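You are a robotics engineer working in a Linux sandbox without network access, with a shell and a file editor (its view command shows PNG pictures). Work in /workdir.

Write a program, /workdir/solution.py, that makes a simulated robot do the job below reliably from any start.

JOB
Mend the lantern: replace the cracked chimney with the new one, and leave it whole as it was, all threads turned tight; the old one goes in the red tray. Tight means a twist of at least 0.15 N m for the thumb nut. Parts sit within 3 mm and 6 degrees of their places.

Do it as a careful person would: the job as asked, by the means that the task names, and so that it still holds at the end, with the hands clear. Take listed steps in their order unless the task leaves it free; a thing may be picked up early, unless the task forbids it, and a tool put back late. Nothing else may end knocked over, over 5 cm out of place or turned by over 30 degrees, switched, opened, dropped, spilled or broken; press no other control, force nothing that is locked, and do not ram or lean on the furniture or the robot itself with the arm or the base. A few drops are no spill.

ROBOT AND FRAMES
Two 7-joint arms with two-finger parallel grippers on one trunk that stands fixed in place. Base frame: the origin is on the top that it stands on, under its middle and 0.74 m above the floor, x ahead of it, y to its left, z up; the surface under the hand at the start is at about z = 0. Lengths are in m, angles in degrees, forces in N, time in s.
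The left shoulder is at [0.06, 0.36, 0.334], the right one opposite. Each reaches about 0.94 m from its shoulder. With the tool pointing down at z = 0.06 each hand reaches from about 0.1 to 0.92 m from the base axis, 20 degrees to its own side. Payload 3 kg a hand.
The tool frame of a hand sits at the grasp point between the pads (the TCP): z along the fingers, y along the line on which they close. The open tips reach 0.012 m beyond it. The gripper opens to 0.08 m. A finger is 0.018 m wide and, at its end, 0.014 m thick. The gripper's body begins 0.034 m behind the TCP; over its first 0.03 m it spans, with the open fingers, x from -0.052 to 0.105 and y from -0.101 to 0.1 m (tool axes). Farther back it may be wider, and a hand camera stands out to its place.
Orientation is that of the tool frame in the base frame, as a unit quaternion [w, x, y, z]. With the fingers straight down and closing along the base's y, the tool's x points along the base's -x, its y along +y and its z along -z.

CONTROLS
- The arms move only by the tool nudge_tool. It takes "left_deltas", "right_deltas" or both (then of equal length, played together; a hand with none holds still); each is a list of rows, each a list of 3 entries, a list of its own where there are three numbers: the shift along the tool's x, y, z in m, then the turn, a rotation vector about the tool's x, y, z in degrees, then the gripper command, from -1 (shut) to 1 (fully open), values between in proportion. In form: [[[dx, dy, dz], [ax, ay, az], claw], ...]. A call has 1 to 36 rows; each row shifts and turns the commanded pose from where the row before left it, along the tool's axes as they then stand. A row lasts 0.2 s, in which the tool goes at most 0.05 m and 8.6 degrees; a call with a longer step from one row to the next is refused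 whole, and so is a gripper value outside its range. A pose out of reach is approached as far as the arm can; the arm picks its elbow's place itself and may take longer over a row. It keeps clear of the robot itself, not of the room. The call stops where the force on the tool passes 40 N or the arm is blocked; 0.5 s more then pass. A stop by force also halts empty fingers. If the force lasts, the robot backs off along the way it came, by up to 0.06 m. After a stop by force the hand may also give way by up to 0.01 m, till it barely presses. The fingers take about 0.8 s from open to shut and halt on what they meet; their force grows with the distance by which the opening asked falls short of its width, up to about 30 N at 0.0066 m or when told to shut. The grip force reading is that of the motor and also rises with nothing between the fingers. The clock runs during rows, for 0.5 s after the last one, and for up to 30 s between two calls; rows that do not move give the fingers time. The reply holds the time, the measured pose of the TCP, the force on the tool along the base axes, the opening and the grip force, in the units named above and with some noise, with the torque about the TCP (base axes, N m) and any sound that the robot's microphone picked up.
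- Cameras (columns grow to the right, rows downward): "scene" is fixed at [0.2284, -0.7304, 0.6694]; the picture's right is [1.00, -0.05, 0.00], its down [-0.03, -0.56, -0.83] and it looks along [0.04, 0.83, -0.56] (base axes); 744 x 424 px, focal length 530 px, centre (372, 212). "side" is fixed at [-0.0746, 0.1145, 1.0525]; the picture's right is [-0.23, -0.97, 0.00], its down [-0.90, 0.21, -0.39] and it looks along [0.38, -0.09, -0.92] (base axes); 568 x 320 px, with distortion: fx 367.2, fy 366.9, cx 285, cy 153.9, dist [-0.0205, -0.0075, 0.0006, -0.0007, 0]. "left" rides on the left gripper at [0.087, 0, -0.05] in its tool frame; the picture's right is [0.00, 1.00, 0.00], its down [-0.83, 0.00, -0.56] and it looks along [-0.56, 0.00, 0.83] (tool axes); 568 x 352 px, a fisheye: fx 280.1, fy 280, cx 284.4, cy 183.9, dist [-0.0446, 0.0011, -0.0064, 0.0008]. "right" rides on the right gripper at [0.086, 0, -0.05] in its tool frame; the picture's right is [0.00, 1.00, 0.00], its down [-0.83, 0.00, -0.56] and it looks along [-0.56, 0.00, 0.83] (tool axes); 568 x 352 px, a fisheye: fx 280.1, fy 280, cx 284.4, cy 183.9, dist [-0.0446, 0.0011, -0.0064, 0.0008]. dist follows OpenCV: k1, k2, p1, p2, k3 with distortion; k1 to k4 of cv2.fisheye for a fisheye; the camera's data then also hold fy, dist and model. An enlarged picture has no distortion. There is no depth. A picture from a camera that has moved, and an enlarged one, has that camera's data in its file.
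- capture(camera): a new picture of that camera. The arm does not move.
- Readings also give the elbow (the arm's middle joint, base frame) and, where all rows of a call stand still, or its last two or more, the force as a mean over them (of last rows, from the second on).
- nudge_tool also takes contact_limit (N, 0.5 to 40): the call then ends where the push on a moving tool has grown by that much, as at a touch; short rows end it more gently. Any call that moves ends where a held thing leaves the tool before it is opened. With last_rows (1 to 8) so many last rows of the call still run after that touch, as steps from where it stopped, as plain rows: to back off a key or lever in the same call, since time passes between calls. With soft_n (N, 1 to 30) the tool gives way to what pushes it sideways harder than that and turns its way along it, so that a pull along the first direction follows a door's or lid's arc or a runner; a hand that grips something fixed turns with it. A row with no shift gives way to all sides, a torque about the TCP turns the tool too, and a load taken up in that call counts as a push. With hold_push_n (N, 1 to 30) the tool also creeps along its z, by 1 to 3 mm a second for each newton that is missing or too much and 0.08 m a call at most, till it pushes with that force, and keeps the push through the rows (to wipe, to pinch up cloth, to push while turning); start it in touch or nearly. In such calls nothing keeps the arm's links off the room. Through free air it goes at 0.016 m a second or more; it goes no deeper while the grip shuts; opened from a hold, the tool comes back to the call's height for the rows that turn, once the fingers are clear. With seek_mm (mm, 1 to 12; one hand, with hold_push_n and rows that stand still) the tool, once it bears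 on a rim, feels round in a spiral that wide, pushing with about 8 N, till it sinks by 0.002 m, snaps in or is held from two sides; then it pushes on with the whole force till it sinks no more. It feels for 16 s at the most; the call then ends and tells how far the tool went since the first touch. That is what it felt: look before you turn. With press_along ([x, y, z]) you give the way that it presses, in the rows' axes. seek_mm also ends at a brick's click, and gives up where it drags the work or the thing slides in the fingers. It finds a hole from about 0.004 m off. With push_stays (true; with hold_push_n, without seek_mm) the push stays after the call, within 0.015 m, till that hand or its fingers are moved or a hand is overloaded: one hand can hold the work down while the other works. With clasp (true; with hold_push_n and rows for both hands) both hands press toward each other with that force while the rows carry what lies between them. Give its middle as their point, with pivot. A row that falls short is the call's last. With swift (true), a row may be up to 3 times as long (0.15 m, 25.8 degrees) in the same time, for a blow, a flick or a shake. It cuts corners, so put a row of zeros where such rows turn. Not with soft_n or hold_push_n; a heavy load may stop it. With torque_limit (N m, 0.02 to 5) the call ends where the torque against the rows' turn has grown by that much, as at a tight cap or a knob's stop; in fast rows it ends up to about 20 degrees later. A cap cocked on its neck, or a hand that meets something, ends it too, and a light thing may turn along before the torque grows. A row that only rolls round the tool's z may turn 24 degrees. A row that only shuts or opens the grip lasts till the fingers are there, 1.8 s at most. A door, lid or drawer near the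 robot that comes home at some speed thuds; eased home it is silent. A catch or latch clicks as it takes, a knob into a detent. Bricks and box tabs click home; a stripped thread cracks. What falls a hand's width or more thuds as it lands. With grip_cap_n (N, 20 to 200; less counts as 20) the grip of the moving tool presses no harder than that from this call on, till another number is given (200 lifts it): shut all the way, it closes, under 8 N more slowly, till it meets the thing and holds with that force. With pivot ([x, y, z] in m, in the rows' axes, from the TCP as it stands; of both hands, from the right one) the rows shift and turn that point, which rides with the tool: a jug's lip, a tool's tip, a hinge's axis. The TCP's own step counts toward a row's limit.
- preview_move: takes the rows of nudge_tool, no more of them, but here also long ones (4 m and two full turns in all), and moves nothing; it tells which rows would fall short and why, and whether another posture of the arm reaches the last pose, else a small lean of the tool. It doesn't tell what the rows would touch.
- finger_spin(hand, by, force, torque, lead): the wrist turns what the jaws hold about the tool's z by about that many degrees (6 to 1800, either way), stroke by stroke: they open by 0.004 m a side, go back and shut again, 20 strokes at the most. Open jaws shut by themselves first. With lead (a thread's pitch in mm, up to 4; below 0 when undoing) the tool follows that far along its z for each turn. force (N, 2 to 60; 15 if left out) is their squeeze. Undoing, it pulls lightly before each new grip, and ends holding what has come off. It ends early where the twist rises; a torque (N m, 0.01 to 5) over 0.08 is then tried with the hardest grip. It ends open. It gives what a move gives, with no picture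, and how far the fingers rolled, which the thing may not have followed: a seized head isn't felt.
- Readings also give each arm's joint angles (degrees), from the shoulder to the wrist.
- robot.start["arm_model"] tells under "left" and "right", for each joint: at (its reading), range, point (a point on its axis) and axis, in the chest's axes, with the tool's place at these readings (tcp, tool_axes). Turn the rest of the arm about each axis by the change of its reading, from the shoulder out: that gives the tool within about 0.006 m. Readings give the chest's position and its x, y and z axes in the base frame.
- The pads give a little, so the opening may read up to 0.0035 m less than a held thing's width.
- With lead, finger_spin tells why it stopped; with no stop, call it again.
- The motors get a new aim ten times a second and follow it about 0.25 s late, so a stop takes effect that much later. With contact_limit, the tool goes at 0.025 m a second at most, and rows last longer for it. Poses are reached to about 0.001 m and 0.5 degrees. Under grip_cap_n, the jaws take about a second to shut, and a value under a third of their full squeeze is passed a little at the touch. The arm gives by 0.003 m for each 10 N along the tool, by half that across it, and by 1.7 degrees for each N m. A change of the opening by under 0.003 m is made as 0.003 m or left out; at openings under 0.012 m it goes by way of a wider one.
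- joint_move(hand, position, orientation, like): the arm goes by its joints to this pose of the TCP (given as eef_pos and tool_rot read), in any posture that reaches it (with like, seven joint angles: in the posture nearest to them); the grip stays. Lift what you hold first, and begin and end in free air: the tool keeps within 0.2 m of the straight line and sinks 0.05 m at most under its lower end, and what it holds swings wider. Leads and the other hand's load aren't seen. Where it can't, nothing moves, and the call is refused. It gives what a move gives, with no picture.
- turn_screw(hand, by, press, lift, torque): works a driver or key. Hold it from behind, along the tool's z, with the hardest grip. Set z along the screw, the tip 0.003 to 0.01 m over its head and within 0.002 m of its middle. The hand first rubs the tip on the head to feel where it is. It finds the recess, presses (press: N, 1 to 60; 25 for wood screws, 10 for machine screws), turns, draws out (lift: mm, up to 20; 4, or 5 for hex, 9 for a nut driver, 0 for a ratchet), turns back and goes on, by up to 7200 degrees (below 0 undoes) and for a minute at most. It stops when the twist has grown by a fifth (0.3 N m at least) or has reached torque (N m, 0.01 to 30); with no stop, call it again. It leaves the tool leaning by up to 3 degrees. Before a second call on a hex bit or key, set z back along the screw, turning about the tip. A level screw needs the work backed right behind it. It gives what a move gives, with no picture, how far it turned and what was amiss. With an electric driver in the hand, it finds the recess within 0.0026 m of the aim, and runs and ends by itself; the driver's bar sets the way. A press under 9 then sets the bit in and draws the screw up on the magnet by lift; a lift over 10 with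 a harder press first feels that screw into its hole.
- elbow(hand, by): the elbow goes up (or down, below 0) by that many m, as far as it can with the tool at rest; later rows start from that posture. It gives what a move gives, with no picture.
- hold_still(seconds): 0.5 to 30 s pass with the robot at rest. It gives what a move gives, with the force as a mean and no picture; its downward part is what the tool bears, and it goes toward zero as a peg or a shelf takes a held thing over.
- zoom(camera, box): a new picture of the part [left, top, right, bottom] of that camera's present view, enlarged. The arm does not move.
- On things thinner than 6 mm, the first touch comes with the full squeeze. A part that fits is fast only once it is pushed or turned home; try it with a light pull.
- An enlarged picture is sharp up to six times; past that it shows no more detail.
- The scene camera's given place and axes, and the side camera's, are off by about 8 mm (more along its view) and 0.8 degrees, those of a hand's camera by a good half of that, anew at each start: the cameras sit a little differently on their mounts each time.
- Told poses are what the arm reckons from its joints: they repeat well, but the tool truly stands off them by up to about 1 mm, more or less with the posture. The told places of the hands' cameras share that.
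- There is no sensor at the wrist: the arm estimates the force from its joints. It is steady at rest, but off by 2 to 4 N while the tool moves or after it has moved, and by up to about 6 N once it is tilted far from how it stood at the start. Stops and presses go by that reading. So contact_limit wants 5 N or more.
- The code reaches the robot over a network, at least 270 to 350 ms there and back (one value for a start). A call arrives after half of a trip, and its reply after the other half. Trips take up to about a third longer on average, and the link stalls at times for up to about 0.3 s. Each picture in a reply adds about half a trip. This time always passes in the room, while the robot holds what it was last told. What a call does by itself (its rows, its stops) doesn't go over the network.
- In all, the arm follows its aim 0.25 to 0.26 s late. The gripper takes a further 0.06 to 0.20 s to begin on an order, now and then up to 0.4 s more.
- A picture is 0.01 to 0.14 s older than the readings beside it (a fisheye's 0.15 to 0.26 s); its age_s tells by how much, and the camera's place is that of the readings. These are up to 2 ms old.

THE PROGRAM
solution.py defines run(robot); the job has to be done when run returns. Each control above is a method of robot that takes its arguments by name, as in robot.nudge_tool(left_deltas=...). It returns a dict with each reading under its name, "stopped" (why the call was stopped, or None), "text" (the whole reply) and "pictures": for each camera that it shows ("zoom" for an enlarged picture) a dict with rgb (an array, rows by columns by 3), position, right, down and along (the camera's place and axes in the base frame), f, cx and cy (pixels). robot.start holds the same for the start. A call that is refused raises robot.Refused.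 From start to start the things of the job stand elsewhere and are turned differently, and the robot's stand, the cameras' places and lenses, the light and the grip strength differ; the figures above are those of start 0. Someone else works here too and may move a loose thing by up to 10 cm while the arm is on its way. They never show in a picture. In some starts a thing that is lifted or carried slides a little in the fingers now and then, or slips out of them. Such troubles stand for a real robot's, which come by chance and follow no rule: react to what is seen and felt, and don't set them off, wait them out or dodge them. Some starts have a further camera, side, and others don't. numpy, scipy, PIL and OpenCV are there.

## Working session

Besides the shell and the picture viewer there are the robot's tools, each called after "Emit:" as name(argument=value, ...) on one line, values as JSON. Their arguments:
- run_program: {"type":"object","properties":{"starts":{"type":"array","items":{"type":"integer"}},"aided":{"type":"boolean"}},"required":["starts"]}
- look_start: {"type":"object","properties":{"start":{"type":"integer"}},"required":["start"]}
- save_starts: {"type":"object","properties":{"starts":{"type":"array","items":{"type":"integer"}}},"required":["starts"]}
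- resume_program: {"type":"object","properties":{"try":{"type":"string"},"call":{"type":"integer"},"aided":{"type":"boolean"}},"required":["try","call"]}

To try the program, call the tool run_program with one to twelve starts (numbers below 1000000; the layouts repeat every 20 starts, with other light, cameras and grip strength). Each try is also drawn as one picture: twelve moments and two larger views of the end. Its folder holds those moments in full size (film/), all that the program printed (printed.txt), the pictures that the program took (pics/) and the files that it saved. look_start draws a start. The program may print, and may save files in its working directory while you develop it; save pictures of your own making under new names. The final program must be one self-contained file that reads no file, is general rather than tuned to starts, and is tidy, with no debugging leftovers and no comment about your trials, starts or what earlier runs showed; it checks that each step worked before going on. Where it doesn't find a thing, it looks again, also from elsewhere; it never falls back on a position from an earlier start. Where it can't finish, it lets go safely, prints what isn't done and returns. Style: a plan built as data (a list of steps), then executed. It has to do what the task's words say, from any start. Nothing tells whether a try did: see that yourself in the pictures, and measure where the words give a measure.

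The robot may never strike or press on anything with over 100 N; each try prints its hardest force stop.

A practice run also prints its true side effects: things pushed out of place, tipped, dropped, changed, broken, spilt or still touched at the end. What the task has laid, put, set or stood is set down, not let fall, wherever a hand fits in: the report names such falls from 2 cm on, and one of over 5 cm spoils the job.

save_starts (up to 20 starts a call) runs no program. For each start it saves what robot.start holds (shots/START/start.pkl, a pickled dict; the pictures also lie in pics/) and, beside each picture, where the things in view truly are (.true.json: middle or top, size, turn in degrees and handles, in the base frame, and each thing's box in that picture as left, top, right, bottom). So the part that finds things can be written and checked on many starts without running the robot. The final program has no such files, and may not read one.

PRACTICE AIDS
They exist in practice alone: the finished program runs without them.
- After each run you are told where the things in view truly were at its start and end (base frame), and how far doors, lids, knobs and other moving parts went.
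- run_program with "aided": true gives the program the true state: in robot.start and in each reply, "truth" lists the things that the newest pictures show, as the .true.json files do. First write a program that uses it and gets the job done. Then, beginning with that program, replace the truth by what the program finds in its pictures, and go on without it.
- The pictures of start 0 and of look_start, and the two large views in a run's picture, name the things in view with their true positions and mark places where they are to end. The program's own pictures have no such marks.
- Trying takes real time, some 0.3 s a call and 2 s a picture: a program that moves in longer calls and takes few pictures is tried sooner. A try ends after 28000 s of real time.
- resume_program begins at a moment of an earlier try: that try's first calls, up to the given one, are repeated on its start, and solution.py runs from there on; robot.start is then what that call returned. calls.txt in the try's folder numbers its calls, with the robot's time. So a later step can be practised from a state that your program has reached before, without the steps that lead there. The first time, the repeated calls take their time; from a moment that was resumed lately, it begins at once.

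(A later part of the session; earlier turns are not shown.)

```bash
cd /workdir; cat > sheet.py <<'E'
import sys,cv2,numpy as np
def sheet(files,out,cols=3,scale=1.0,labels=None):
    ims=[cv2.imread(f) if isinstance(f,str) else f for f in files]
    ims=[cv2.resize(i,None,fx=scale,fy=scale,interpolation=cv2.INTER_AREA if scale<1 else cv2.INTER_CUBIC) for i in ims]
    h=max(i.shape[0] for i in ims); w=max(i.shape[1] for i in ims)
    rows=(len(ims)+cols-1)//cols
    S=np.zeros((rows*h,cols*w,3),np.uint8)
    for k,i in enumerate(ims):
        r,c=divmod(k,cols); S[r*h:r*h+i.shape[0],c*w:c*w+i.shape[1]]=i
        lab=labels[k] if labels else (files[k][-28:] if isinstance(files[k],str) else str(k))
        cv2.putText(S,str(lab),(c*w+4,r*h+14),0,0.45,(0,255,255),1)
    cv2.imwrite(out,S)
if __name__=='__main__':
    sheet(sys.argv[4:],sys.argv[1],int(sys.argv[2]),float(sys.argv[3]))
E
mkdir -p v; python3 sheet.py v/sc0.png 3 0.85 $(for i in 0 1 2 3 4 5 6 7 8 9 10 11; do echo shots/$i/pics/000_scene.png; done); python3 sheet.py v/sc1.png 3 0.85 $(for i in 12 13 14 15 16 17 18 19; do echo shots/$i/pics/000_scene.png; done)
python3 sheet.py v/sd0.png 4 0.85 $(for i in $(seq 0 19); do echo shots/$i/pics/000_side.png; done)
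for i in $(seq 0 19); do cat shots/$i/pics/000_scene.json; echo; done;  for i in $(seq 0 19); do cat shots/$i/pics/000_side.json; echo; done; for i in $(seq 0 19); do cat shots/$i/pics/000_left.json; echo; done
```

```text
{"position": [0.2284, -0.7304, 0.6694], "right": [0.9986, -0.0533, 0.0], "down": [-0.0299, -0.5594, -0.8283], "along": [0.0442, 0.8272, -0.5602], "f": 530.2, "cx": 372.0, "cy": 212.0, "age_s": 0.027}
{"position": [1.1073, 0.7819, 0.8494], "right": [-0.7928, 0.6095, 0.0], "down": [0.3263, 0.4244, -0.8446], "along": [-0.5148, -0.6696, -0.5354], "f": 582.5, "cx": 372.0, "cy": 212.0, "age_s": 0.027}
{"position": [0.9297, -0.7543, 0.6418], "right": [0.8459, 0.5334, 0.0], "down": [0.2735, -0.4337, -0.8585], "along": [-0.4579, 0.7262, -0.5128], "f": 582.5, "cx": 372.0, "cy": 212.0, "age_s": 0.113}
{"position": [0.1322, -0.9972, 0.8488], "right": [0.9815, -0.1916, 0.0], "down": [-0.1059, -0.5426, -0.8333], "along": [0.1597, 0.8179, -0.5528], "f": 582.5, "cx": 372.0, "cy": 212.0, "age_s": 0.134}
{"position": [0.8971, -0.036, 0.9119], "right": [0.1334, 0.9911, 0.0], "down": [0.7453, -0.1003, -0.6591], "along": [-0.6532, 0.0879, -0.7521], "f": 582.5, "cx": 372.0, "cy": 212.0, "age_s": 0.127}
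{"position": [-0.5348, 0.2158, 0.9532], "right": [-0.1972, -0.9804, 0.0], "down": [-0.6053, 0.1218, -0.7867], "along": [0.7712, -0.1551, -0.6174], "f": 582.5, "cx": 372.0, "cy": 212.0, "age_s": 0.109}
{"position": [1.1537, 0.4591, 0.6953], "right": [-0.4547, 0.8906, 0.0], "down": [0.5207, 0.2659, -0.8113], "along": [-0.7225, -0.3689, -0.5847], "f": 548.5, "cx": 372.0, "cy": 212.0, "age_s": 0.059}
{"position": [0.1628, -0.7783, 0.5778], "right": [0.9425, -0.3342, 0.0], "down": [-0.1582, -0.4461, -0.8809], "along": [0.2944, 0.8302, -0.4734], "f": 512.4, "cx": 372.0, "cy": 212.0, "age_s": 0.073}
{"position": [0.4204, -0.6889, 0.7076], "right": [0.9917, 0.1288, 0.0], "down": [0.0779, -0.5993, -0.7967], "along": [-0.1026, 0.7901, -0.6044], "f": 512.5, "cx": 372.0, "cy": 212.0, "age_s": 0.047}
{"position": [-0.0922, 0.0109, 0.8845], "right": [0.1588, -0.9873, 0.0], "down": [-0.8753, -0.1408, -0.4626], "along": [0.4567, 0.0735, -0.8866], "f": 344.7, "cx": 372.0, "cy": 212.0, "age_s": 0.032}
{"position": [0.0635, -0.6622, 0.6943], "right": [0.8764, -0.4816, 0.0], "down": [-0.2902, -0.528, -0.7981], "along": [0.3844, 0.6995, -0.6025], "f": 528.0, "cx": 372.0, "cy": 212.0, "age_s": 0.033}
{"position": [0.0466, -0.6699, 0.7011], "right": [0.8642, -0.5032, 0.0], "down": [-0.2962, -0.5088, -0.8083], "along": [0.4067, 0.6985, -0.5888], "f": 507.1, "cx": 372.0, "cy": 212.0, "age_s": 0.081}
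{"position": [1.1853, 0.6401, 0.959], "right": [-0.7231, 0.6907, 0.0], "down": [0.4099, 0.4291, -0.8049], "along": [-0.556, -0.582, -0.5934], "f": 582.5, "cx": 372.0, "cy": 212.0, "age_s": 0.069}
{"position": [1.1093, 0.7699, 1.0476], "right": [-0.7341, 0.679, 0.0], "down": [0.451, 0.4876, -0.7475], "along": [-0.5076, -0.5488, -0.6642], "f": 582.5, "cx": 372.0, "cy": 212.0, "age_s": 0.071}
{"position": [0.9884, 0.3807, 0.892], "right": [-0.5093, 0.8606, 0.0], "down": [0.6668, 0.3946, -0.6322], "along": [-0.5441, -0.322, -0.7748], "f": 492.3, "cx": 372.0, "cy": 212.0, "age_s": 0.023}
{"position": [0.8492, -0.6508, 0.8152], "right": [0.8299, 0.558, 0.0], "down": [0.3866, -0.5749, -0.7211], "along": [-0.4024, 0.5984, -0.6928], "f": 522.8, "cx": 372.0, "cy": 212.0, "age_s": 0.052}
{"position": [0.2937, -0.6883, 0.7089], "right": [0.9986, 0.052, 0.0], "down": [0.0319, -0.6137, -0.7889], "along": [-0.041, 0.7878, -0.6145], "f": 509.0, "cx": 372.0, "cy": 212.0, "age_s": 0.078}
{"position": [0.9712, 0.5925, 0.781], "right": [-0.8062, 0.5916, 0.0], "down": [0.3665, 0.4995, -0.7849], "along": [-0.4643, -0.6328, -0.6196], "f": 582.5, "cx": 372.0, "cy": 212.0, "age_s": 0.063}
{"position": [0.9429, 0.5038, 0.718], "right": [-0.7553, 0.6554, 0.0], "down": [0.3726, 0.4294, -0.8227], "along": [-0.5392, -0.6213, -0.5685], "f": 581.8, "cx": 372.0, "cy": 212.0, "age_s": 0.089}
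{"position": [-0.0564, 0.0328, 0.8036], "right": [-0.2653, -0.9642, 0.0], "down": [-0.6908, 0.1901, -0.6976], "along": [0.6726, -0.1851, -0.7165], "f": 469.4, "cx": 372.0, "cy": 212.0, "age_s": 0.019}
{"position": [-0.0746, 0.1145, 1.0525], "right": [-0.2283, -0.9736, 0.0], "down": [-0.8967, 0.2102, -0.3896], "along": [0.3793, -0.0889, -0.921], "f": 367.2, "cx": 285.0, "cy": 153.9, "fy": 366.9, "dist": [-0.0205, -0.0075, 0.0006, -0.0007, 0], "model": "radial", "age_s": 0.026}
{"position": [0.606, 0.0752, 1.0483], "right": [-0.8042, 0.5944, 0.0], "down": [0.5893, 0.7973, -0.1305], "along": [-0.0775, -0.1049, -0.9915], "f": 352.4, "cx": 285.0, "cy": 153.9, "fy": 352.1, "dist": [-0.0205, -0.0075, 0.0006, -0.0007, 0], "model": "radial", "age_s": 0.031}
{"position": [0.7682, -0.3057, 1.0486], "right": [0.6897, 0.7241, 0.0], "down": [0.6677, -0.636, -0.3869], "along": [-0.2802, 0.2669, -0.9221], "f": 435.5, "cx": 285.0, "cy": 153.9, "fy": 435.1, "dist": [-0.0205, -0.0075, 0.0006, -0.0007, 0], "model": "radial", "age_s": 0.102}
{"position": [0.0253, 0.0778, 1.0358], "right": [-0.1933, -0.9811, 0.0], "down": [-0.9334, 0.1839, -0.3083], "along": [0.3025, -0.0596, -0.9513], "f": 425.8, "cx": 285.0, "cy": 153.9, "fy": 425.5, "dist": [-0.0205, -0.0075, 0.0006, -0.0007, 0], "model": "radial", "age_s": 0.13}
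{"position": [0.0042, 0.0996, 1.0625], "right": [-0.1187, -0.9929, 0.0], "down": [-0.9013, 0.1077, -0.4195], "along": [0.4166, -0.0498, -0.9077], "f": 355.2, "cx": 285.0, "cy": 153.9, "fy": 354.9, "dist": [-0.0205, -0.0075, 0.0006, -0.0007, 0], "model": "radial", "age_s": 0.111}
{"position": [0.5596, 0.3839, 1.0636], "right": [-0.9691, 0.2467, 0.0], "down": [0.2278, 0.895, -0.3834], "along": [-0.0946, -0.3716, -0.9236], "f": 435.5, "cx": 285.0, "cy": 153.9, "fy": 435.1, "dist": [-0.0205, -0.0075, 0.0006, -0.0007, 0], "model": "radial", "age_s": 0.089}
{"position": [0.4728, 0.3907, 1.0571], "right": [-0.999, -0.0446, 0.0], "down": [-0.042, 0.9417, -0.3338], "along": [0.0149, -0.3334, -0.9427], "f": 435.5, "cx": 285.0, "cy": 153.9, "fy": 435.1, "dist": [-0.0205, -0.0075, 0.0006, -0.0007, 0], "model": "radial", "age_s": 0.087}
{"position": [0.3458, -0.0057, 1.1074], "right": [0.1631, 0.9866, 0.0], "down": [0.974, -0.161, -0.1593], "along": [-0.1571, 0.026, -0.9872], "f": 338.0, "cx": 285.0, "cy": 153.9, "fy": 337.7, "dist": [-0.0205, -0.0075, 0.0006, -0.0007, 0], "model": "radial", "age_s": 0.072}
{"position": [-0.0181, 0.0334, 1.0296], "right": [-0.0432, -0.9991, 0.0], "down": [-0.918, 0.0397, -0.3947], "along": [0.3943, -0.0171, -0.9188], "f": 320.8, "cx": 285.0, "cy": 153.9, "fy": 320.5, "dist": [-0.0205, -0.0075, 0.0006, -0.0007, 0], "model": "radial", "age_s": 0.05}
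{"position": [0.5167, 0.0133, 1.084], "right": [0.0472, 0.9989, 0.0], "down": [0.9458, -0.0447, -0.3216], "along": [-0.3212, 0.0152, -0.9469], "f": 419.6, "cx": 285.0, "cy": 153.9, "fy": 419.2, "dist": [-0.0205, -0.0075, 0.0006, -0.0007, 0], "model": "radial", "age_s": 0.024}
{"position": [0.0741, -0.0165, 1.0407], "right": [-0.0451, -0.999, 0.0], "down": [-0.9766, 0.0441, -0.2105], "along": [0.2103, -0.0095, -0.9776], "f": 435.5, "cx": 285.0, "cy": 153.9, "fy": 435.1, "dist": [-0.0205, -0.0075, 0.0006, -0.0007, 0], "model": "radial", "age_s": 0.026}
{"position": [0.09, -0.0329, 1.0567], "right": [-0.192, -0.9814, 0.0], "down": [-0.966, 0.1889, -0.1767], "along": [0.1734, -0.0339, -0.9843], "f": 334.7, "cx": 285.0, "cy": 153.9, "fy": 334.4, "dist": [-0.0205, -0.0075, 0.0006, -0.0007, 0], "model": "radial", "age_s": 0.078}
{"position": [0.5639, -0.0665, 1.125], "right": [-0.9996, 0.0, 0.0268], "down": [0.0, 1.0, -0.0002], "along": [-0.0268, -0.0002, -0.9996], "f": 338.5, "cx": 285.0, "cy": 153.9, "fy": 338.2, "dist": [-0.0205, -0.0075, 0.0006, -0.0007, 0], "model": "radial", "age_s": 0.106}
{"position": [0.4075, 0.3013, 1.0878], "right": [-0.9978, -0.0656, 0.0], "down": [-0.0633, 0.9616, -0.267], "along": [0.0175, -0.2664, -0.9637], "f": 435.5, "cx": 285.0, "cy": 153.9, "fy": 435.1, "dist": [-0.0205, -0.0075, 0.0006, -0.0007, 0], "model": "radial", "age_s": 0.109}
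{"position": [0.755, 0.1986, 1.4138], "right": [-0.3656, 0.9308, 0.0], "down": [0.904, 0.3551, -0.2383], "along": [-0.2218, -0.0871, -0.9712], "f": 435.5, "cx": 285.0, "cy": 153.9, "fy": 435.1, "dist": [-0.0205, -0.0075, 0.0006, -0.0007, 0], "model": "radial", "age_s": 0.033}
{"position": [0.8351, -0.0636, 1.0437], "right": [-0.139, 0.9903, 0.0], "down": [0.9284, 0.1303, -0.3481], "along": [-0.3447, -0.0484, -0.9375], "f": 435.5, "cx": 285.0, "cy": 153.9, "fy": 435.1, "dist": [-0.0205, -0.0075, 0.0006, -0.0007, 0], "model": "radial", "age_s": 0.083}
{"position": [0.0205, 0.0457, 1.0715], "right": [-0.2284, -0.9736, 0.0], "down": [-0.9562, 0.2243, -0.1879], "along": [0.1829, -0.0429, -0.9822], "f": 407.4, "cx": 285.0, "cy": 153.9, "fy": 407.1, "dist": [-0.0205, -0.0075, 0.0006, -0.0007, 0], "model": "radial", "age_s": 0.11}
{"position": [0.9817, 0.1415, 1.3975], "right": [-0.2453, 0.9695, 0.0], "down": [0.9032, 0.2285, -0.3632], "along": [-0.3521, -0.0891, -0.9317], "f": 435.5, "cx": 285.0, "cy": 153.9, "fy": 435.1, "dist": [-0.0205, -0.0075, 0.0006, -0.0007, 0], "model": "radial", "age_s": 0.046}
{"position": [0.3317, 0.1616, 1.434], "right": [-0.8058, -0.5922, 0.0], "down": [-0.5782, 0.7868, -0.2159], "along": [0.1279, -0.174, -0.9764], "f": 435.5, "cx": 285.0, "cy": 153.9, "fy": 435.1, "dist": [-0.0205, -0.0075, 0.0006, -0.0007, 0], "model": "radial", "age_s": 0.07}
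{"position": [0.9278, -0.1437, 1.3669], "right": [0.0538, 0.9986, 0.0], "down": [0.9485, -0.0511, -0.3127], "along": [-0.3123, 0.0168, -0.9498], "f": 435.5, "cx": 285.0, "cy": 153.9, "fy": 435.1, "dist": [-0.0205, -0.0075, 0.0006, -0.0007, 0], "model": "radial", "age_s": 0.033}
{"position": [0.4397, 0.2491, 0.4153], "right": [-0.0008, 1.0, 0.0006], "down": [0.8249, 0.0003, 0.5652], "along": [0.5652, 0.001, -0.8249], "f": 280.1, "cx": 284.4, "cy": 183.9, "fy": 280.0, "dist": [-0.0446, 0.0011, -0.0064, 0.0008], "model": "fisheye", "age_s": 0.172}
{"position": [0.4422, 0.2659, 0.4156], "right": [0.0025, 1.0, 0.001], "down": [0.8272, -0.0027, 0.5618], "along": [0.5618, -0.0006, -0.8272], "f": 280.1, "cx": 284.4, "cy": 183.9, "fy": 280.0, "dist": [-0.0446, 0.0011, -0.0064, 0.0008], "model": "fisheye", "age_s": 0.239}
{"position": [0.4902, 0.1091, 0.3725], "right": [-0.0002, 1.0, 0.0002], "down": [0.8263, -0.0, 0.5632], "along": [0.5632, 0.0002, -0.8263], "f": 280.1, "cx": 284.4, "cy": 183.9, "fy": 280.0, "dist": [-0.0446, 0.0011, -0.0064, 0.0008], "model": "fisheye", "age_s": 0.182}
{"position": [0.3913, 0.2626, 0.3809], "right": [0.001, 1.0, 0.0012], "down": [0.8262, -0.0014, 0.5634], "along": [0.5634, 0.0004, -0.8262], "f": 280.1, "cx": 284.4, "cy": 183.9, "fy": 280.0, "dist": [-0.0446, 0.0011, -0.0064, 0.0008], "model": "fisheye", "age_s": 0.245}
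{"position": [0.3712, 0.3007, 0.4765], "right": [0.0003, 1.0, -0.0003], "down": [0.8255, -0.0, 0.5644], "along": [0.5644, -0.0005, -0.8255], "f": 280.1, "cx": 284.4, "cy": 183.9, "fy": 280.0, "dist": [-0.0446, 0.0011, -0.0064, 0.0008], "model": "fisheye", "age_s": 0.201}
{"position": [0.3815, 0.395, 0.4761], "right": [0.0009, 1.0, 0.0006], "down": [0.827, -0.0011, 0.5622], "along": [0.5622, 0.0001, -0.827], "f": 280.1, "cx": 284.4, "cy": 183.9, "fy": 280.0, "dist": [-0.0446, 0.0011, -0.0064, 0.0008], "model": "fisheye", "age_s": 0.242}
{"position": [0.4587, 0.4267, 0.3956], "right": [0.0001, 1.0, 0.0002], "down": [0.8268, -0.0002, 0.5626], "along": [0.5626, 0.0001, -0.8268], "f": 280.1, "cx": 284.4, "cy": 183.9, "fy": 280.0, "dist": [-0.0446, 0.0011, -0.0064, 0.0008], "model": "fisheye", "age_s": 0.172}
{"position": [0.4511, 0.2753, 0.4144], "right": [-0.0005, 1.0, -0.0004], "down": [0.8251, 0.0006, 0.565], "along": [0.565, -0.0, -0.8251], "f": 280.1, "cx": 284.4, "cy": 183.9, "fy": 280.0, "dist": [-0.0446, 0.0011, -0.0064, 0.0008], "model": "fisheye", "age_s": 0.218}
{"position": [0.4868, 0.3242, 0.4133], "right": [0.0009, 1.0, 0.0001], "down": [0.8279, -0.0008, 0.5608], "along": [0.5608, -0.0005, -0.8279], "f": 280.1, "cx": 284.4, "cy": 183.9, "fy": 280.0, "dist": [-0.0446, 0.0011, -0.0064, 0.0008], "model": "fisheye", "age_s": 0.192}
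{"position": [0.3768, 0.2902, 0.4564], "right": [0.0007, 1.0, 0.0013], "down": [0.8281, -0.0013, 0.5605], "along": [0.5605, 0.0006, -0.8281], "f": 280.1, "cx": 284.4, "cy": 183.9, "fy": 280.0, "dist": [-0.0446, 0.0011, -0.0064, 0.0008], "model": "fisheye", "age_s": 0.201}
{"position": [0.4369, 0.1778, 0.4051], "right": [-0.0009, 1.0, 0.0002], "down": [0.8262, 0.0006, 0.5635], "along": [0.5635, 0.0006, -0.8262], "f": 280.1, "cx": 284.4, "cy": 183.9, "fy": 280.0, "dist": [-0.0446, 0.0011, -0.0064, 0.0008], "model": "fisheye", "age_s": 0.191}
{"position": [0.5086, 0.2065, 0.4293], "right": [-0.0012, 1.0, 0.0012], "down": [0.8272, 0.0003, 0.5619], "along": [0.5619, 0.0017, -0.8272], "f": 280.1, "cx": 284.4, "cy": 183.9, "fy": 280.0, "dist": [-0.0446, 0.0011, -0.0064, 0.0008], "model": "fisheye", "age_s": 0.218}
{"position": [0.4315, 0.1232, 0.4235], "right": [0.0008, 1.0, 0.0004], "down": [0.8267, -0.001, 0.5626], "along": [0.5626, -0.0001, -0.8267], "f": 280.1, "cx": 284.4, "cy": 183.9, "fy": 280.0, "dist": [-0.0446, 0.0011, -0.0064, 0.0008], "model": "fisheye", "age_s": 0.246}
{"position": [0.4188, 0.3773, 0.4425], "right": [-0.0008, 1.0, -0.0017], "down": [0.8283, 0.0016, 0.5602], "along": [0.5602, -0.0009, -0.8284], "f": 280.1, "cx": 284.4, "cy": 183.9, "fy": 280.0, "dist": [-0.0446, 0.0011, -0.0064, 0.0008], "model": "fisheye", "age_s": 0.232}
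{"position": [0.4063, 0.2877, 0.4027], "right": [0.0025, 1.0, -0.0002], "down": [0.826, -0.0019, 0.5637], "along": [0.5637, -0.0015, -0.826], "f": 280.1, "cx": 284.4, "cy": 183.9, "fy": 280.0, "dist": [-0.0446, 0.0011, -0.0064, 0.0008], "model": "fisheye", "age_s": 0.244}
{"position": [0.5644, 0.1588, 0.39], "right": [-0.0002, 1.0, -0.0009], "down": [0.8271, 0.0007, 0.5621], "along": [0.562, -0.0006, -0.8271], "f": 280.1, "cx": 284.4, "cy": 183.9, "fy": 280.0, "dist": [-0.0446, 0.0011, -0.0064, 0.0008], "model": "fisheye", "age_s": 0.161}
{"position": [0.3641, 0.2887, 0.4317], "right": [-0.0002, 1.0, 0.0002], "down": [0.8268, -0.0, 0.5625], "along": [0.5625, 0.0002, -0.8268], "f": 280.1, "cx": 284.4, "cy": 183.9, "fy": 280.0, "dist": [-0.0446, 0.0011, -0.0064, 0.0008], "model": "fisheye", "age_s": 0.208}
{"position": [0.3962, 0.1872, 0.4226], "right": [-0.0005, 1.0, 0.0012], "down": [0.8284, -0.0003, 0.5601], "along": [0.5601, 0.0013, -0.8284], "f": 280.1, "cx": 284.4, "cy": 183.9, "fy": 280.0, "dist": [-0.0446, 0.0011, -0.0064, 0.0008], "model": "fisheye", "age_s": 0.179}
{"position": [0.4423, 0.1432, 0.4672], "right": [-0.0001, 1.0, -0.0014], "down": [0.8272, 0.0009, 0.5618], "along": [0.5618, -0.0011, -0.8272], "f": 280.1, "cx": 284.4, "cy": 183.9, "fy": 280.0, "dist": [-0.0446, 0.0011, -0.0064, 0.0008], "model": "fisheye", "age_s": 0.243}
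{"position": [0.5781, 0.1397, 0.4233], "right": [0.0004, 1.0, -0.0005], "down": [0.8262, 0.0, 0.5634], "along": [0.5634, -0.0006, -0.8262], "f": 280.1, "cx": 284.4, "cy": 183.9, "fy": 280.0, "dist": [-0.0446, 0.0011, -0.0064, 0.0008], "model": "fisheye", "age_s": 0.2}
```

View /workdir/v/sc0.png

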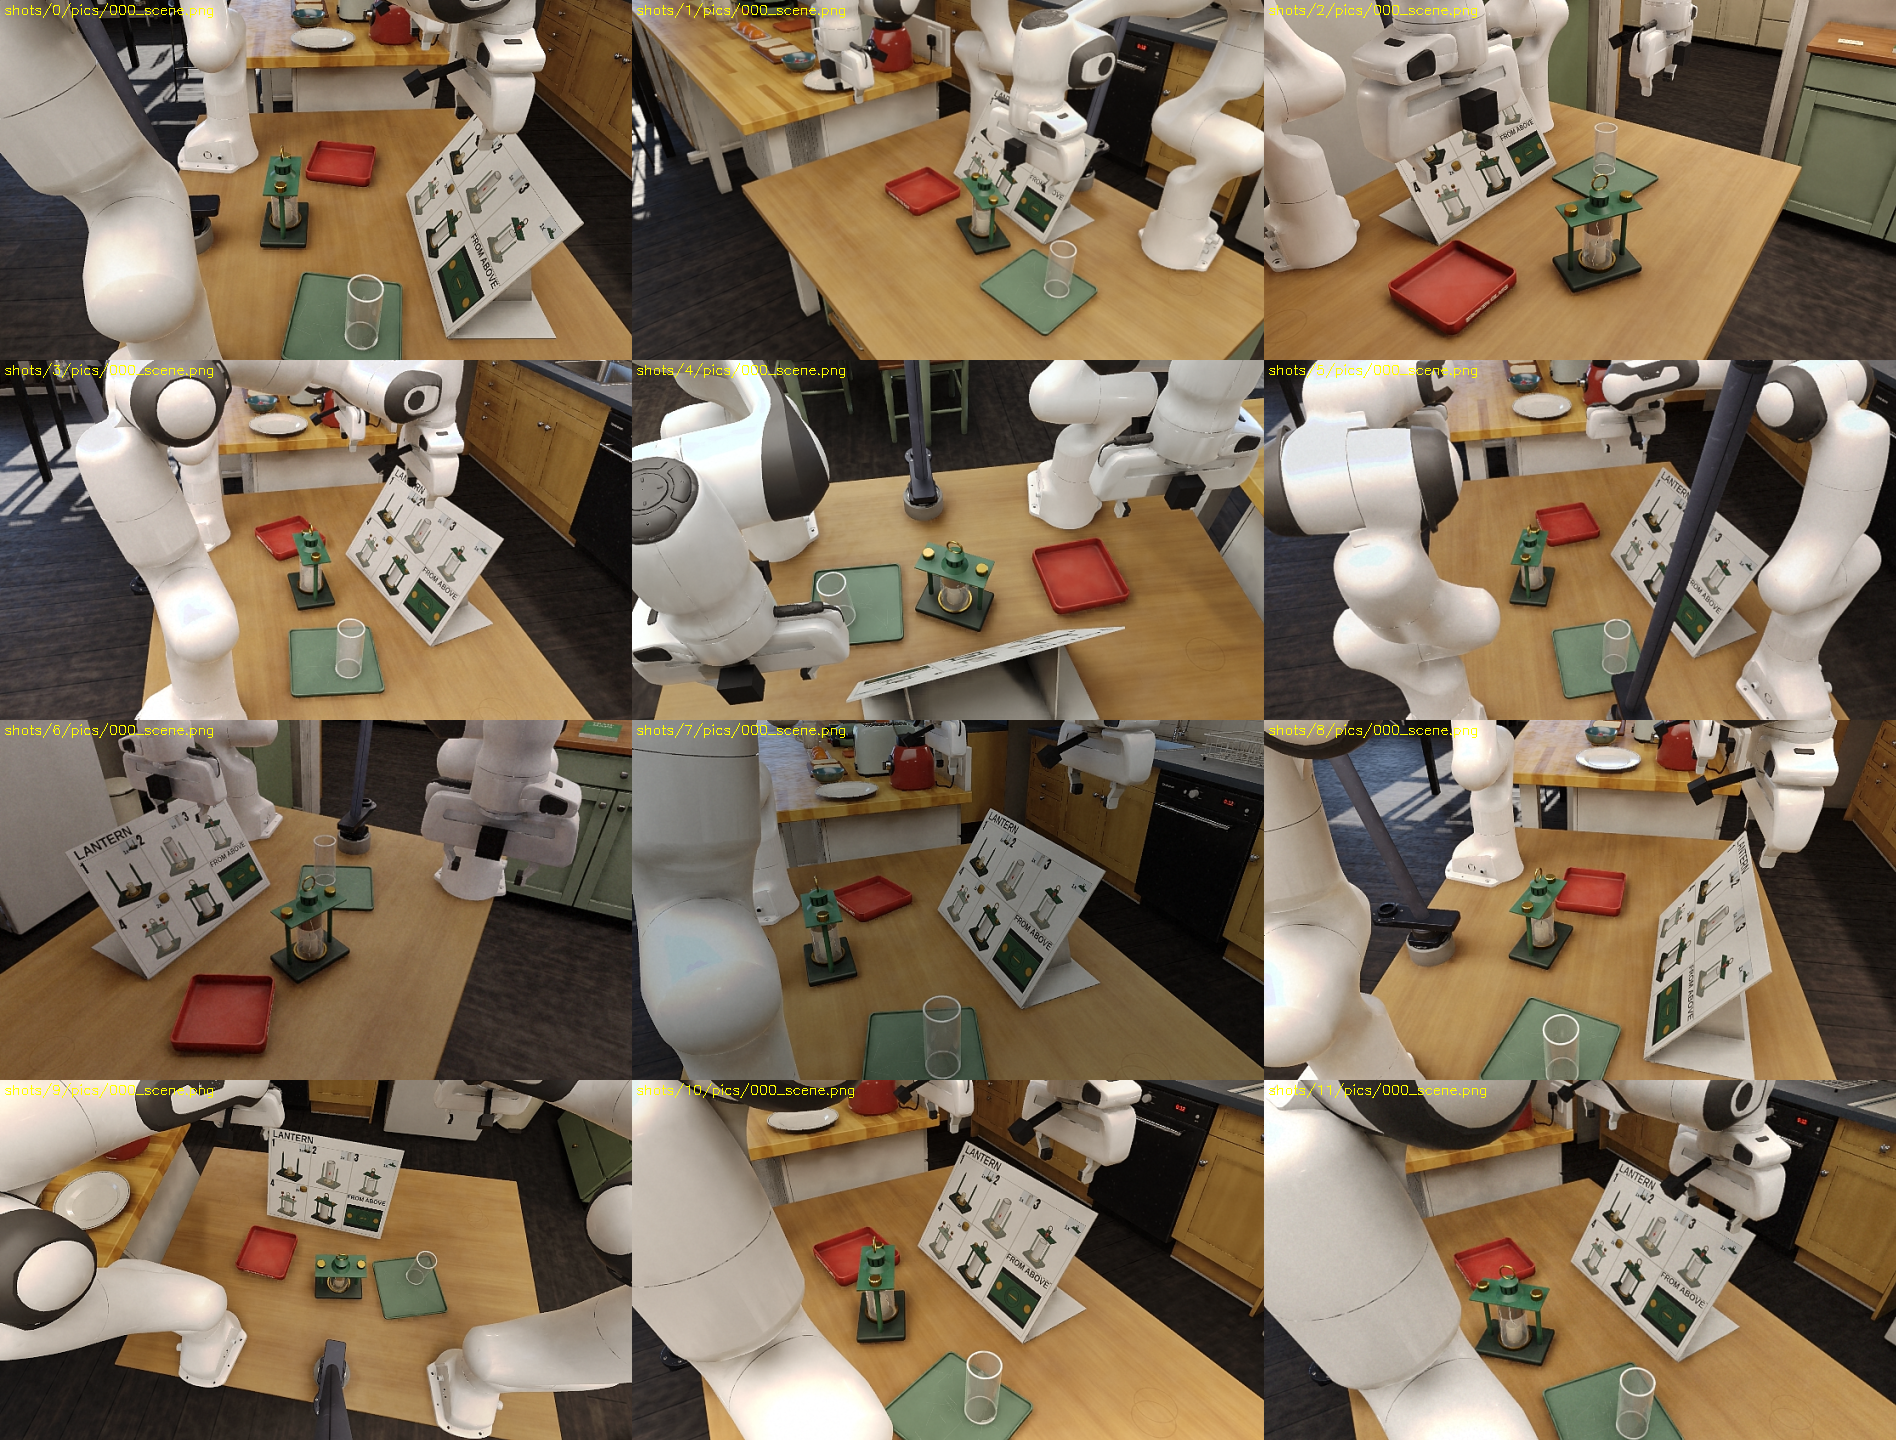

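View /workdir/v/sc1.png

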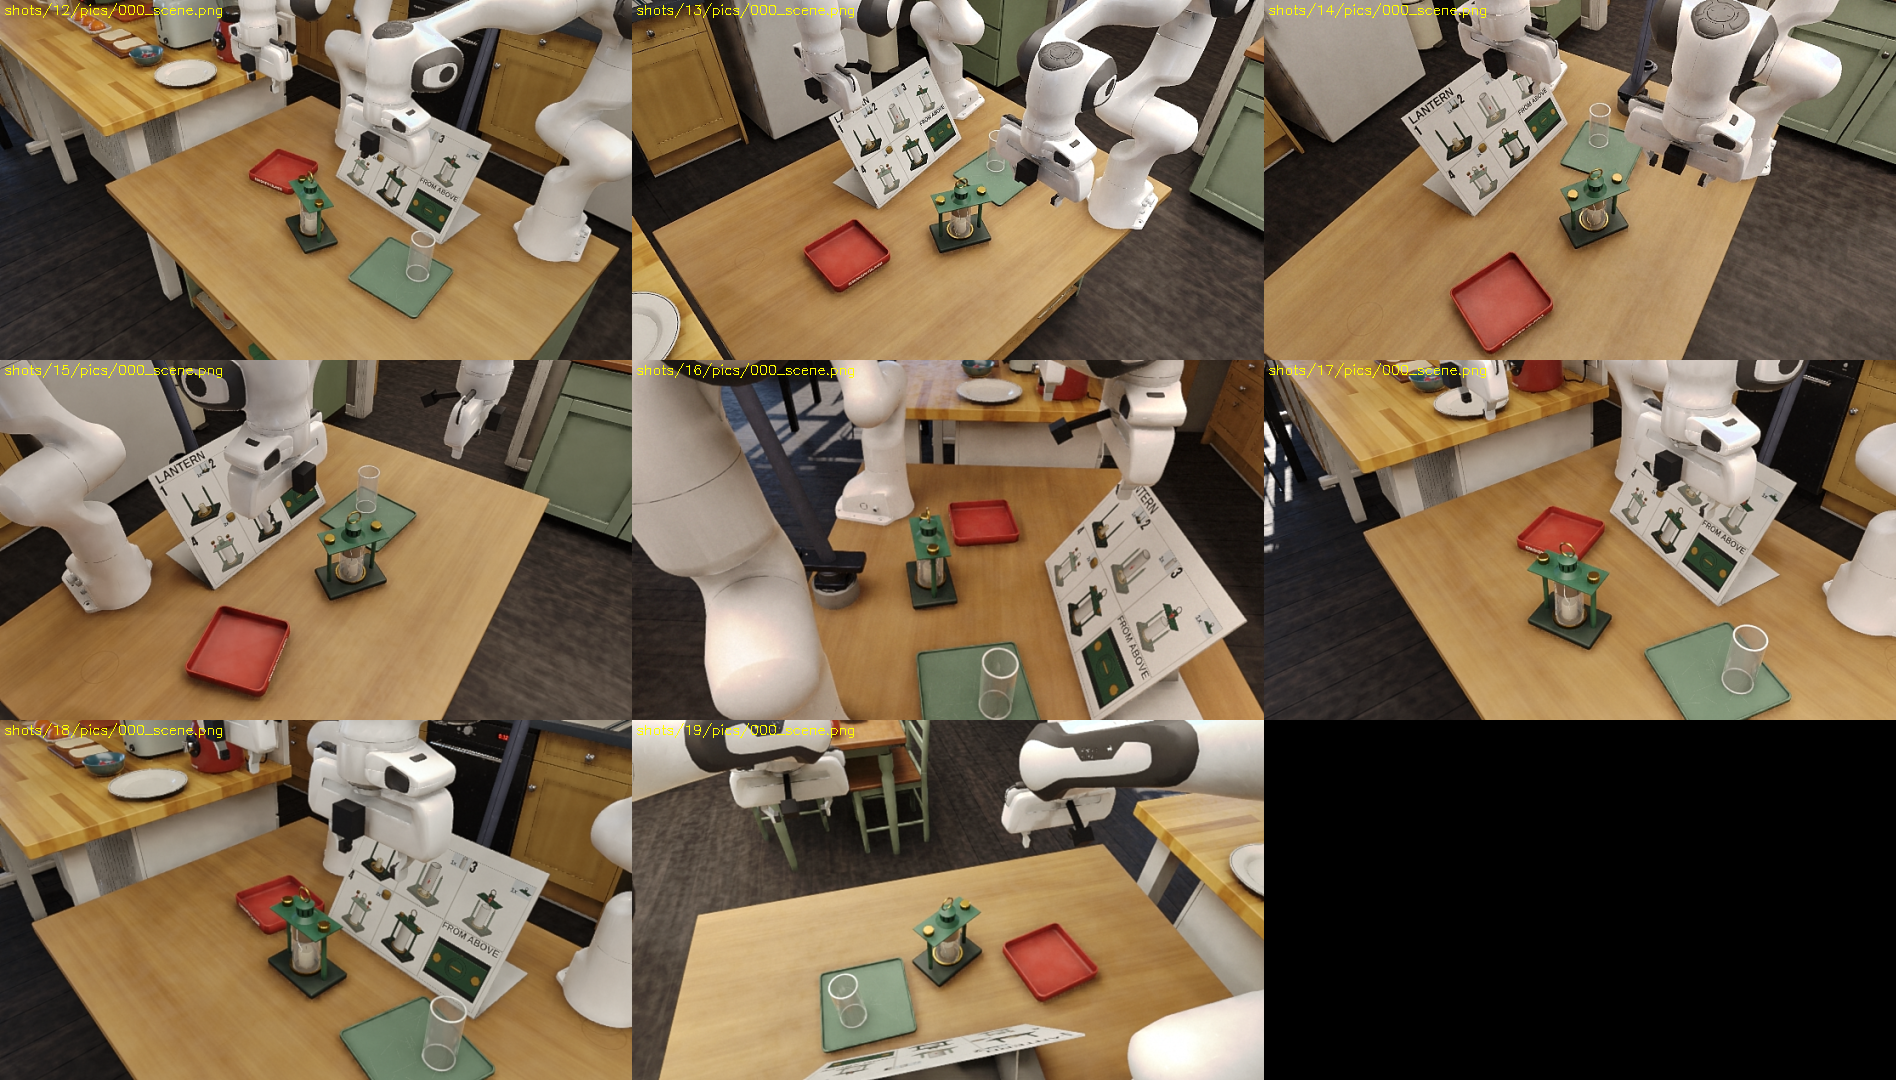

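View /workdir/v/sd0.png

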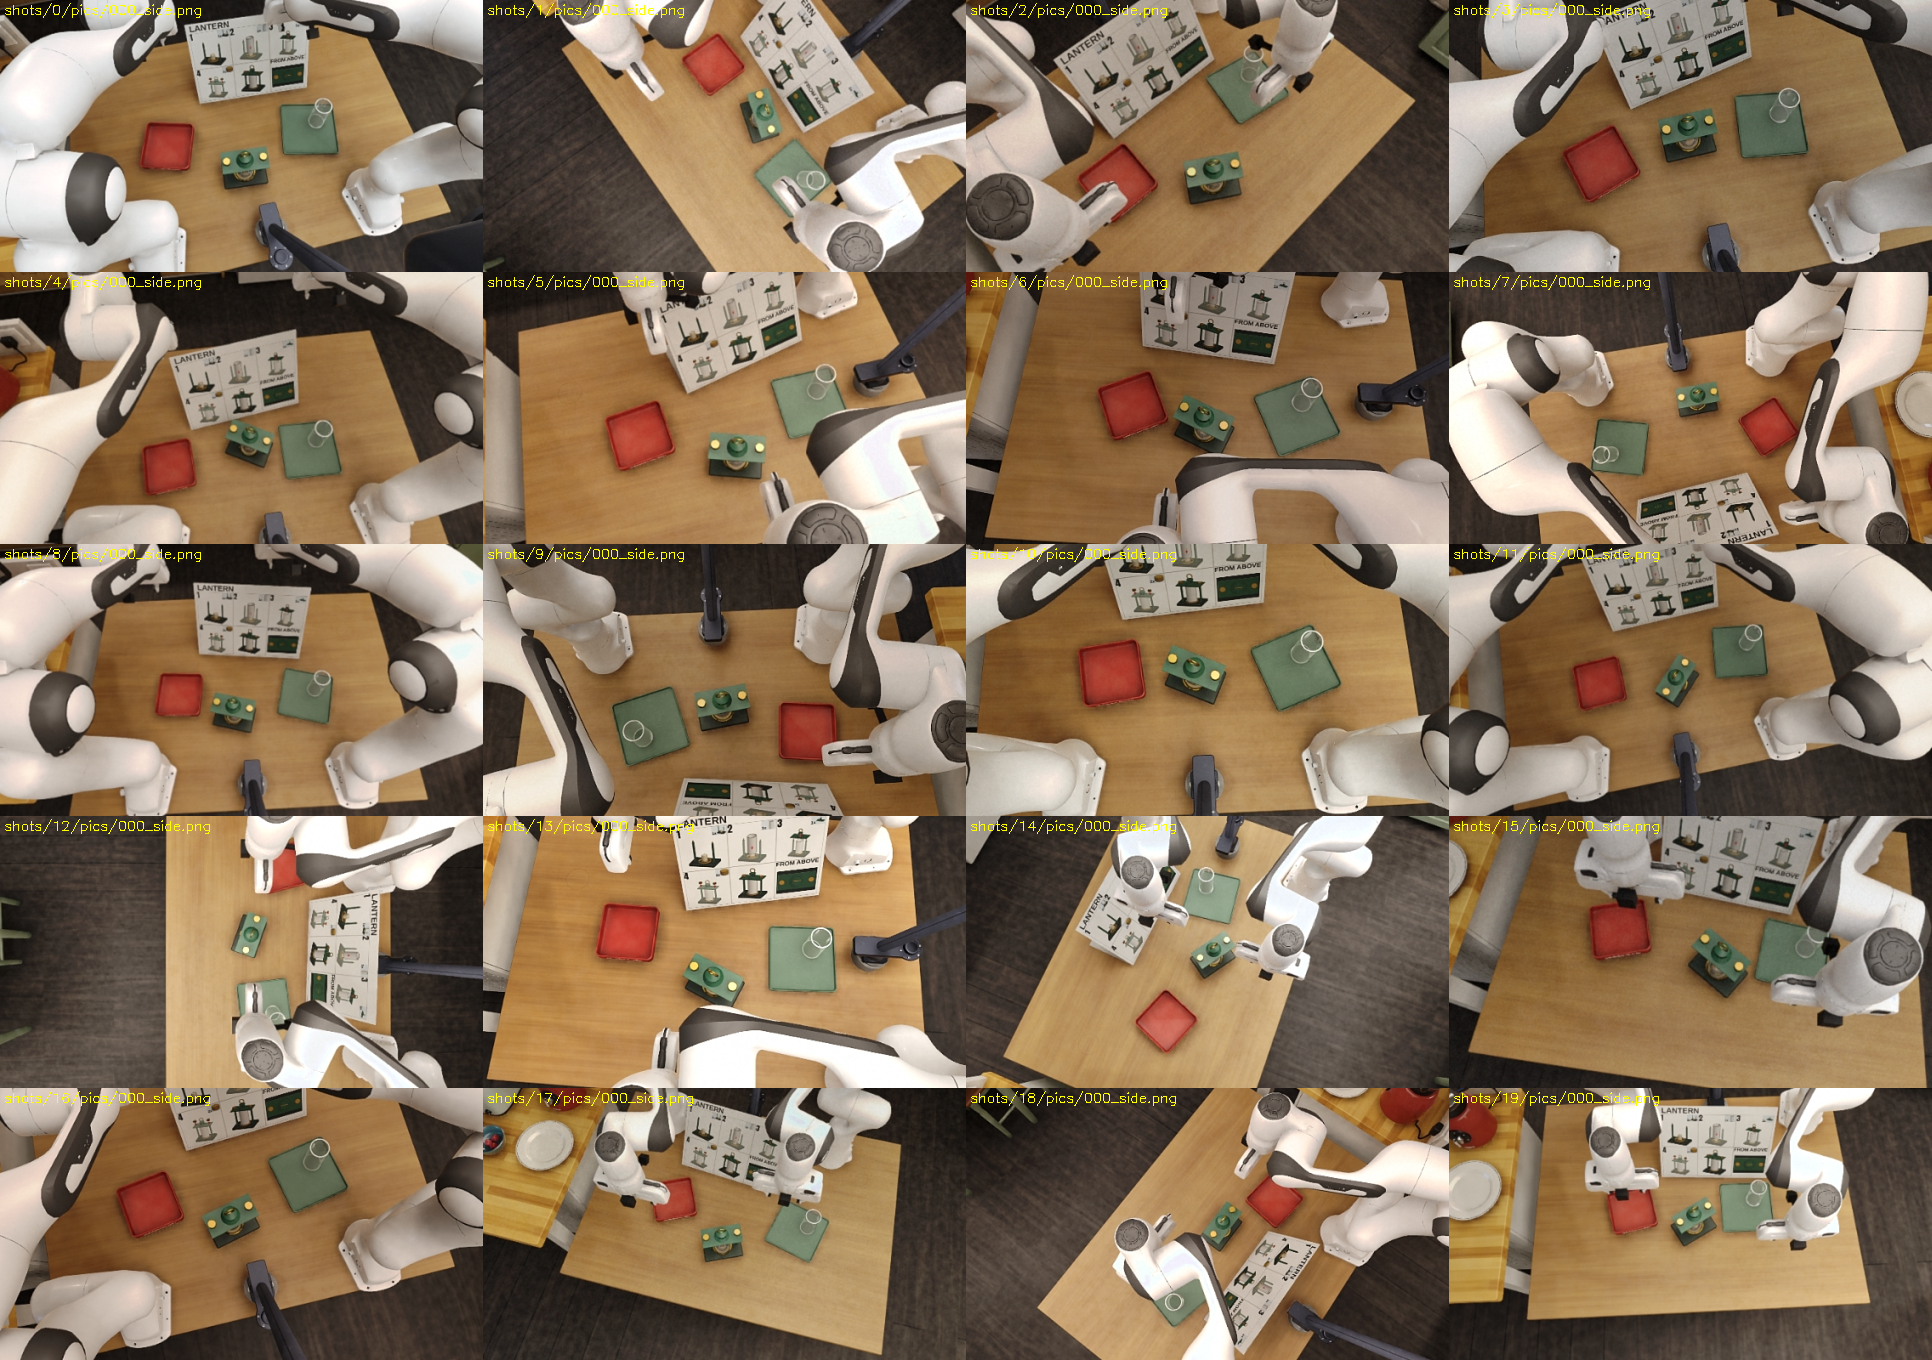

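```bash
cd /workdir; cat > solution.py <<'E'
import numpy as np, cv2, pickle
def run(robot):
    print(robot.start.get('truth'))
    print([m for m in dir(robot) if not m.startswith('_')])
    r=robot.zoom(camera='scene',box=[310,48,482,190]); print(r['text']); print({k:{a:(b if a!='rgb' else b.shape) for a,b in v.items()} for k,v in r['pictures'].items()})
    r=robot.zoom(camera='scene',box=[360,195,440,265])
    r=robot.zoom(camera='scene',box=[435,195,535,285])
    r=robot.zoom(camera='scene',box=[270,165,360,240])
    r=robot.zoom(camera='right',box=[184,100,384,250]); print(r['text']); print({k:{a:(b if a!='rgb' else b.shape) for a,b in v.items()} for k,v in r['pictures'].items()})
    r=robot.nudge_tool(left_deltas=[[[0,0,-0.01],[0,0,0],1]]); print(r['text']); print(r.keys()); print(r['pictures'].keys())
    r=robot.preview_move(left_deltas=[[[0.3,0,-0.01],[0,0,0],1],[[0,-0.9,-0.01],[0,0,0],1]]); print(r)
E
```

```text
(no output)
```

Emit:
run_program(starts=[9], aided=true)

```text
start 9: the program ran to its end; ended at 4 s after 7 calls; force stops 0; side effects: none; picture: runs/002_start9/film.png
truly, at the start (base frame, m): lantern foot middle [0.274, 0.017, 0.077], turned -82.0 degrees; new chimney middle [0.343, -0.227, 0.067], turned -74.0 degrees; lantern hood middle [0.274, 0.017, 0.179], turned -82.0 degrees; thumb nut middle [0.265, 0.073, 0.153], turned -82.0 degrees; thumb nut middle [0.282, -0.038, 0.153], turned -82.0 degrees; cracked chimney middle [0.274, 0.017, 0.08], turned -82.0 degrees; red tray top [0.349, 0.271, 0.005], turned -95.0 degrees; lantern leaflet middle [0.582, 0.096, 0.133], turned -95.0 degrees; red tray middle [0.349, 0.271, 0.015], turned -95.0 degrees
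truly, at the end (base frame, m): lantern foot middle [0.274, 0.017, 0.077], turned -82.0 degrees; new chimney middle [0.343, -0.227, 0.067], turned -74.0 degrees; lantern hood middle [0.274, 0.017, 0.179], turned -82.0 degrees; thumb nut middle [0.265, 0.073, 0.153], turned -82.0 degrees; thumb nut middle [0.282, -0.038, 0.153], turned -82.0 degrees; cracked chimney middle [0.274, 0.017, 0.08], turned -82.0 degrees; red tray top [0.349, 0.271, 0.005], turned -95.0 degrees; lantern leaflet middle [0.582, 0.096, 0.133], turned -95.0 degrees; red tray middle [0.349, 0.271, 0.015], turned -95.0 degrees
]
right_ft_force: [-0.1, 0.1, 0.1]
right_wrist_torque: [-0.03, 0.0, 0.01]
right_finger_gap: 0.0802
right_finger_force: 0.1
right_joint angles: [6.9, -0.2, 4.9, 110.1, 0.0, 70.2, 11.8]
right_elbow: [0.1389, -0.3431, 0.6498]
left joints allow a turn about the tool's z of: [280.0, -170.0]
chest position: [-0.0002, -0.0001, 0.334]
chest axes: [[1.0, 0.0, 0.0], [0.0, 1.0, 0.0], [0.0, 0.0, 1.0]]
head pan, tilt: [9.1, 62.4]
dict_keys(['stopped', 'text', 't', 'left_eef_pos', 'left_tool_rot', 'left_ft_force', 'left_wrist_torque', 'left_finger_gap', 'left_finger_force', 'left_joint angles', 'left_elbow', 'right_eef_pos', 'right_tool_rot', 'right_ft_force', 'right_wrist_torque', 'right_finger_gap', 'right_finger_force', 'right_joint angles', 'right_elbow', "left joints allow a turn about the tool's z of", 'chest position', 'chest axes', 'head pan, tilt', 'truth', 'pictures'])
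dict_keys([])
{'stopped': None, 'text': 'left hand would fall short: row 2 (row 2: the arm would meet the other arm; short by 0.42 m and 0.0 degrees; no clear posture reaches the last pose from here)', 'left hand would fall short': 'row 2 (row 2: the arm would meet the other arm; short by 0.42 m and 0.0 degrees; no clear posture reaches the last pose from here)', 'truth': [{'name': 'lantern foot', 'centre': [0.274, 0.017, 0.077], 'size': [0.15, 0.1, 0.153], 'yaw': -82.0, 'tilt': 0, 'foot_top_z': [0.0, 0.153]}, {'name': 'new chimney', 'centre': [0.343, -0.227, 0.067], 'size': [0.058, 0.057, 0.123], 'yaw': -74.0, 'tilt': 0, 'foot_top_z': [0.005, 0.128]}, {'name': 'lantern hood', 'centre': [0.274, 0.017, 0.179], 'size': [0.144, 0.07, 0.074], 'yaw': -82.0, 'tilt': 0, 'foot_top_z': [0.142, 0.216]}, {'name': 'thumb nut', 'centre': [0.265, 0.073, 0.153], 'size': [0.024, 0.024, 0.014], 'yaw': -82.0, 'tilt': 0, 'foot_top_z': [0.146, 0.16]}, {'name': 'thumb nut', 'centre': [0.282, -0.038, 0.153], 'size': [0.024, 0.024, 0.014], 'yaw': -82.0, 'tilt': 0, 'foot_top_z': [0.146, 0.16]}, {'name': 'cracked chimney', 'centre': [0.274, 0.017, 0.08], 'size': [0.058, 0.057, 0.123], 'yaw': -82.0, 'tilt': 0, 'foot_top_z': [0.018, 0.141]}, {'name': 'red tray', 'top': [0.349, 0.271, 0.005], 'size': [0.156, 0.156], 'yaw': -95.0}, {'name': 'lantern leaflet', 'centre': [0.582, 0.096, 0.133], 'size': [0.42, 0.193, 0.265], 'yaw': -95.0, 'tilt': 0, 'foot_top_z': [0.0, 0.265]}, {'name': 'red tray', 'centre': [0.349, 0.271, 0.015], 'size': [0.17, 0.17, 0.03], 'yaw': -95.0, 'tilt': 0, 'foot_top_z': [0.0, 0.03]}], 'pictures': {}}
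```

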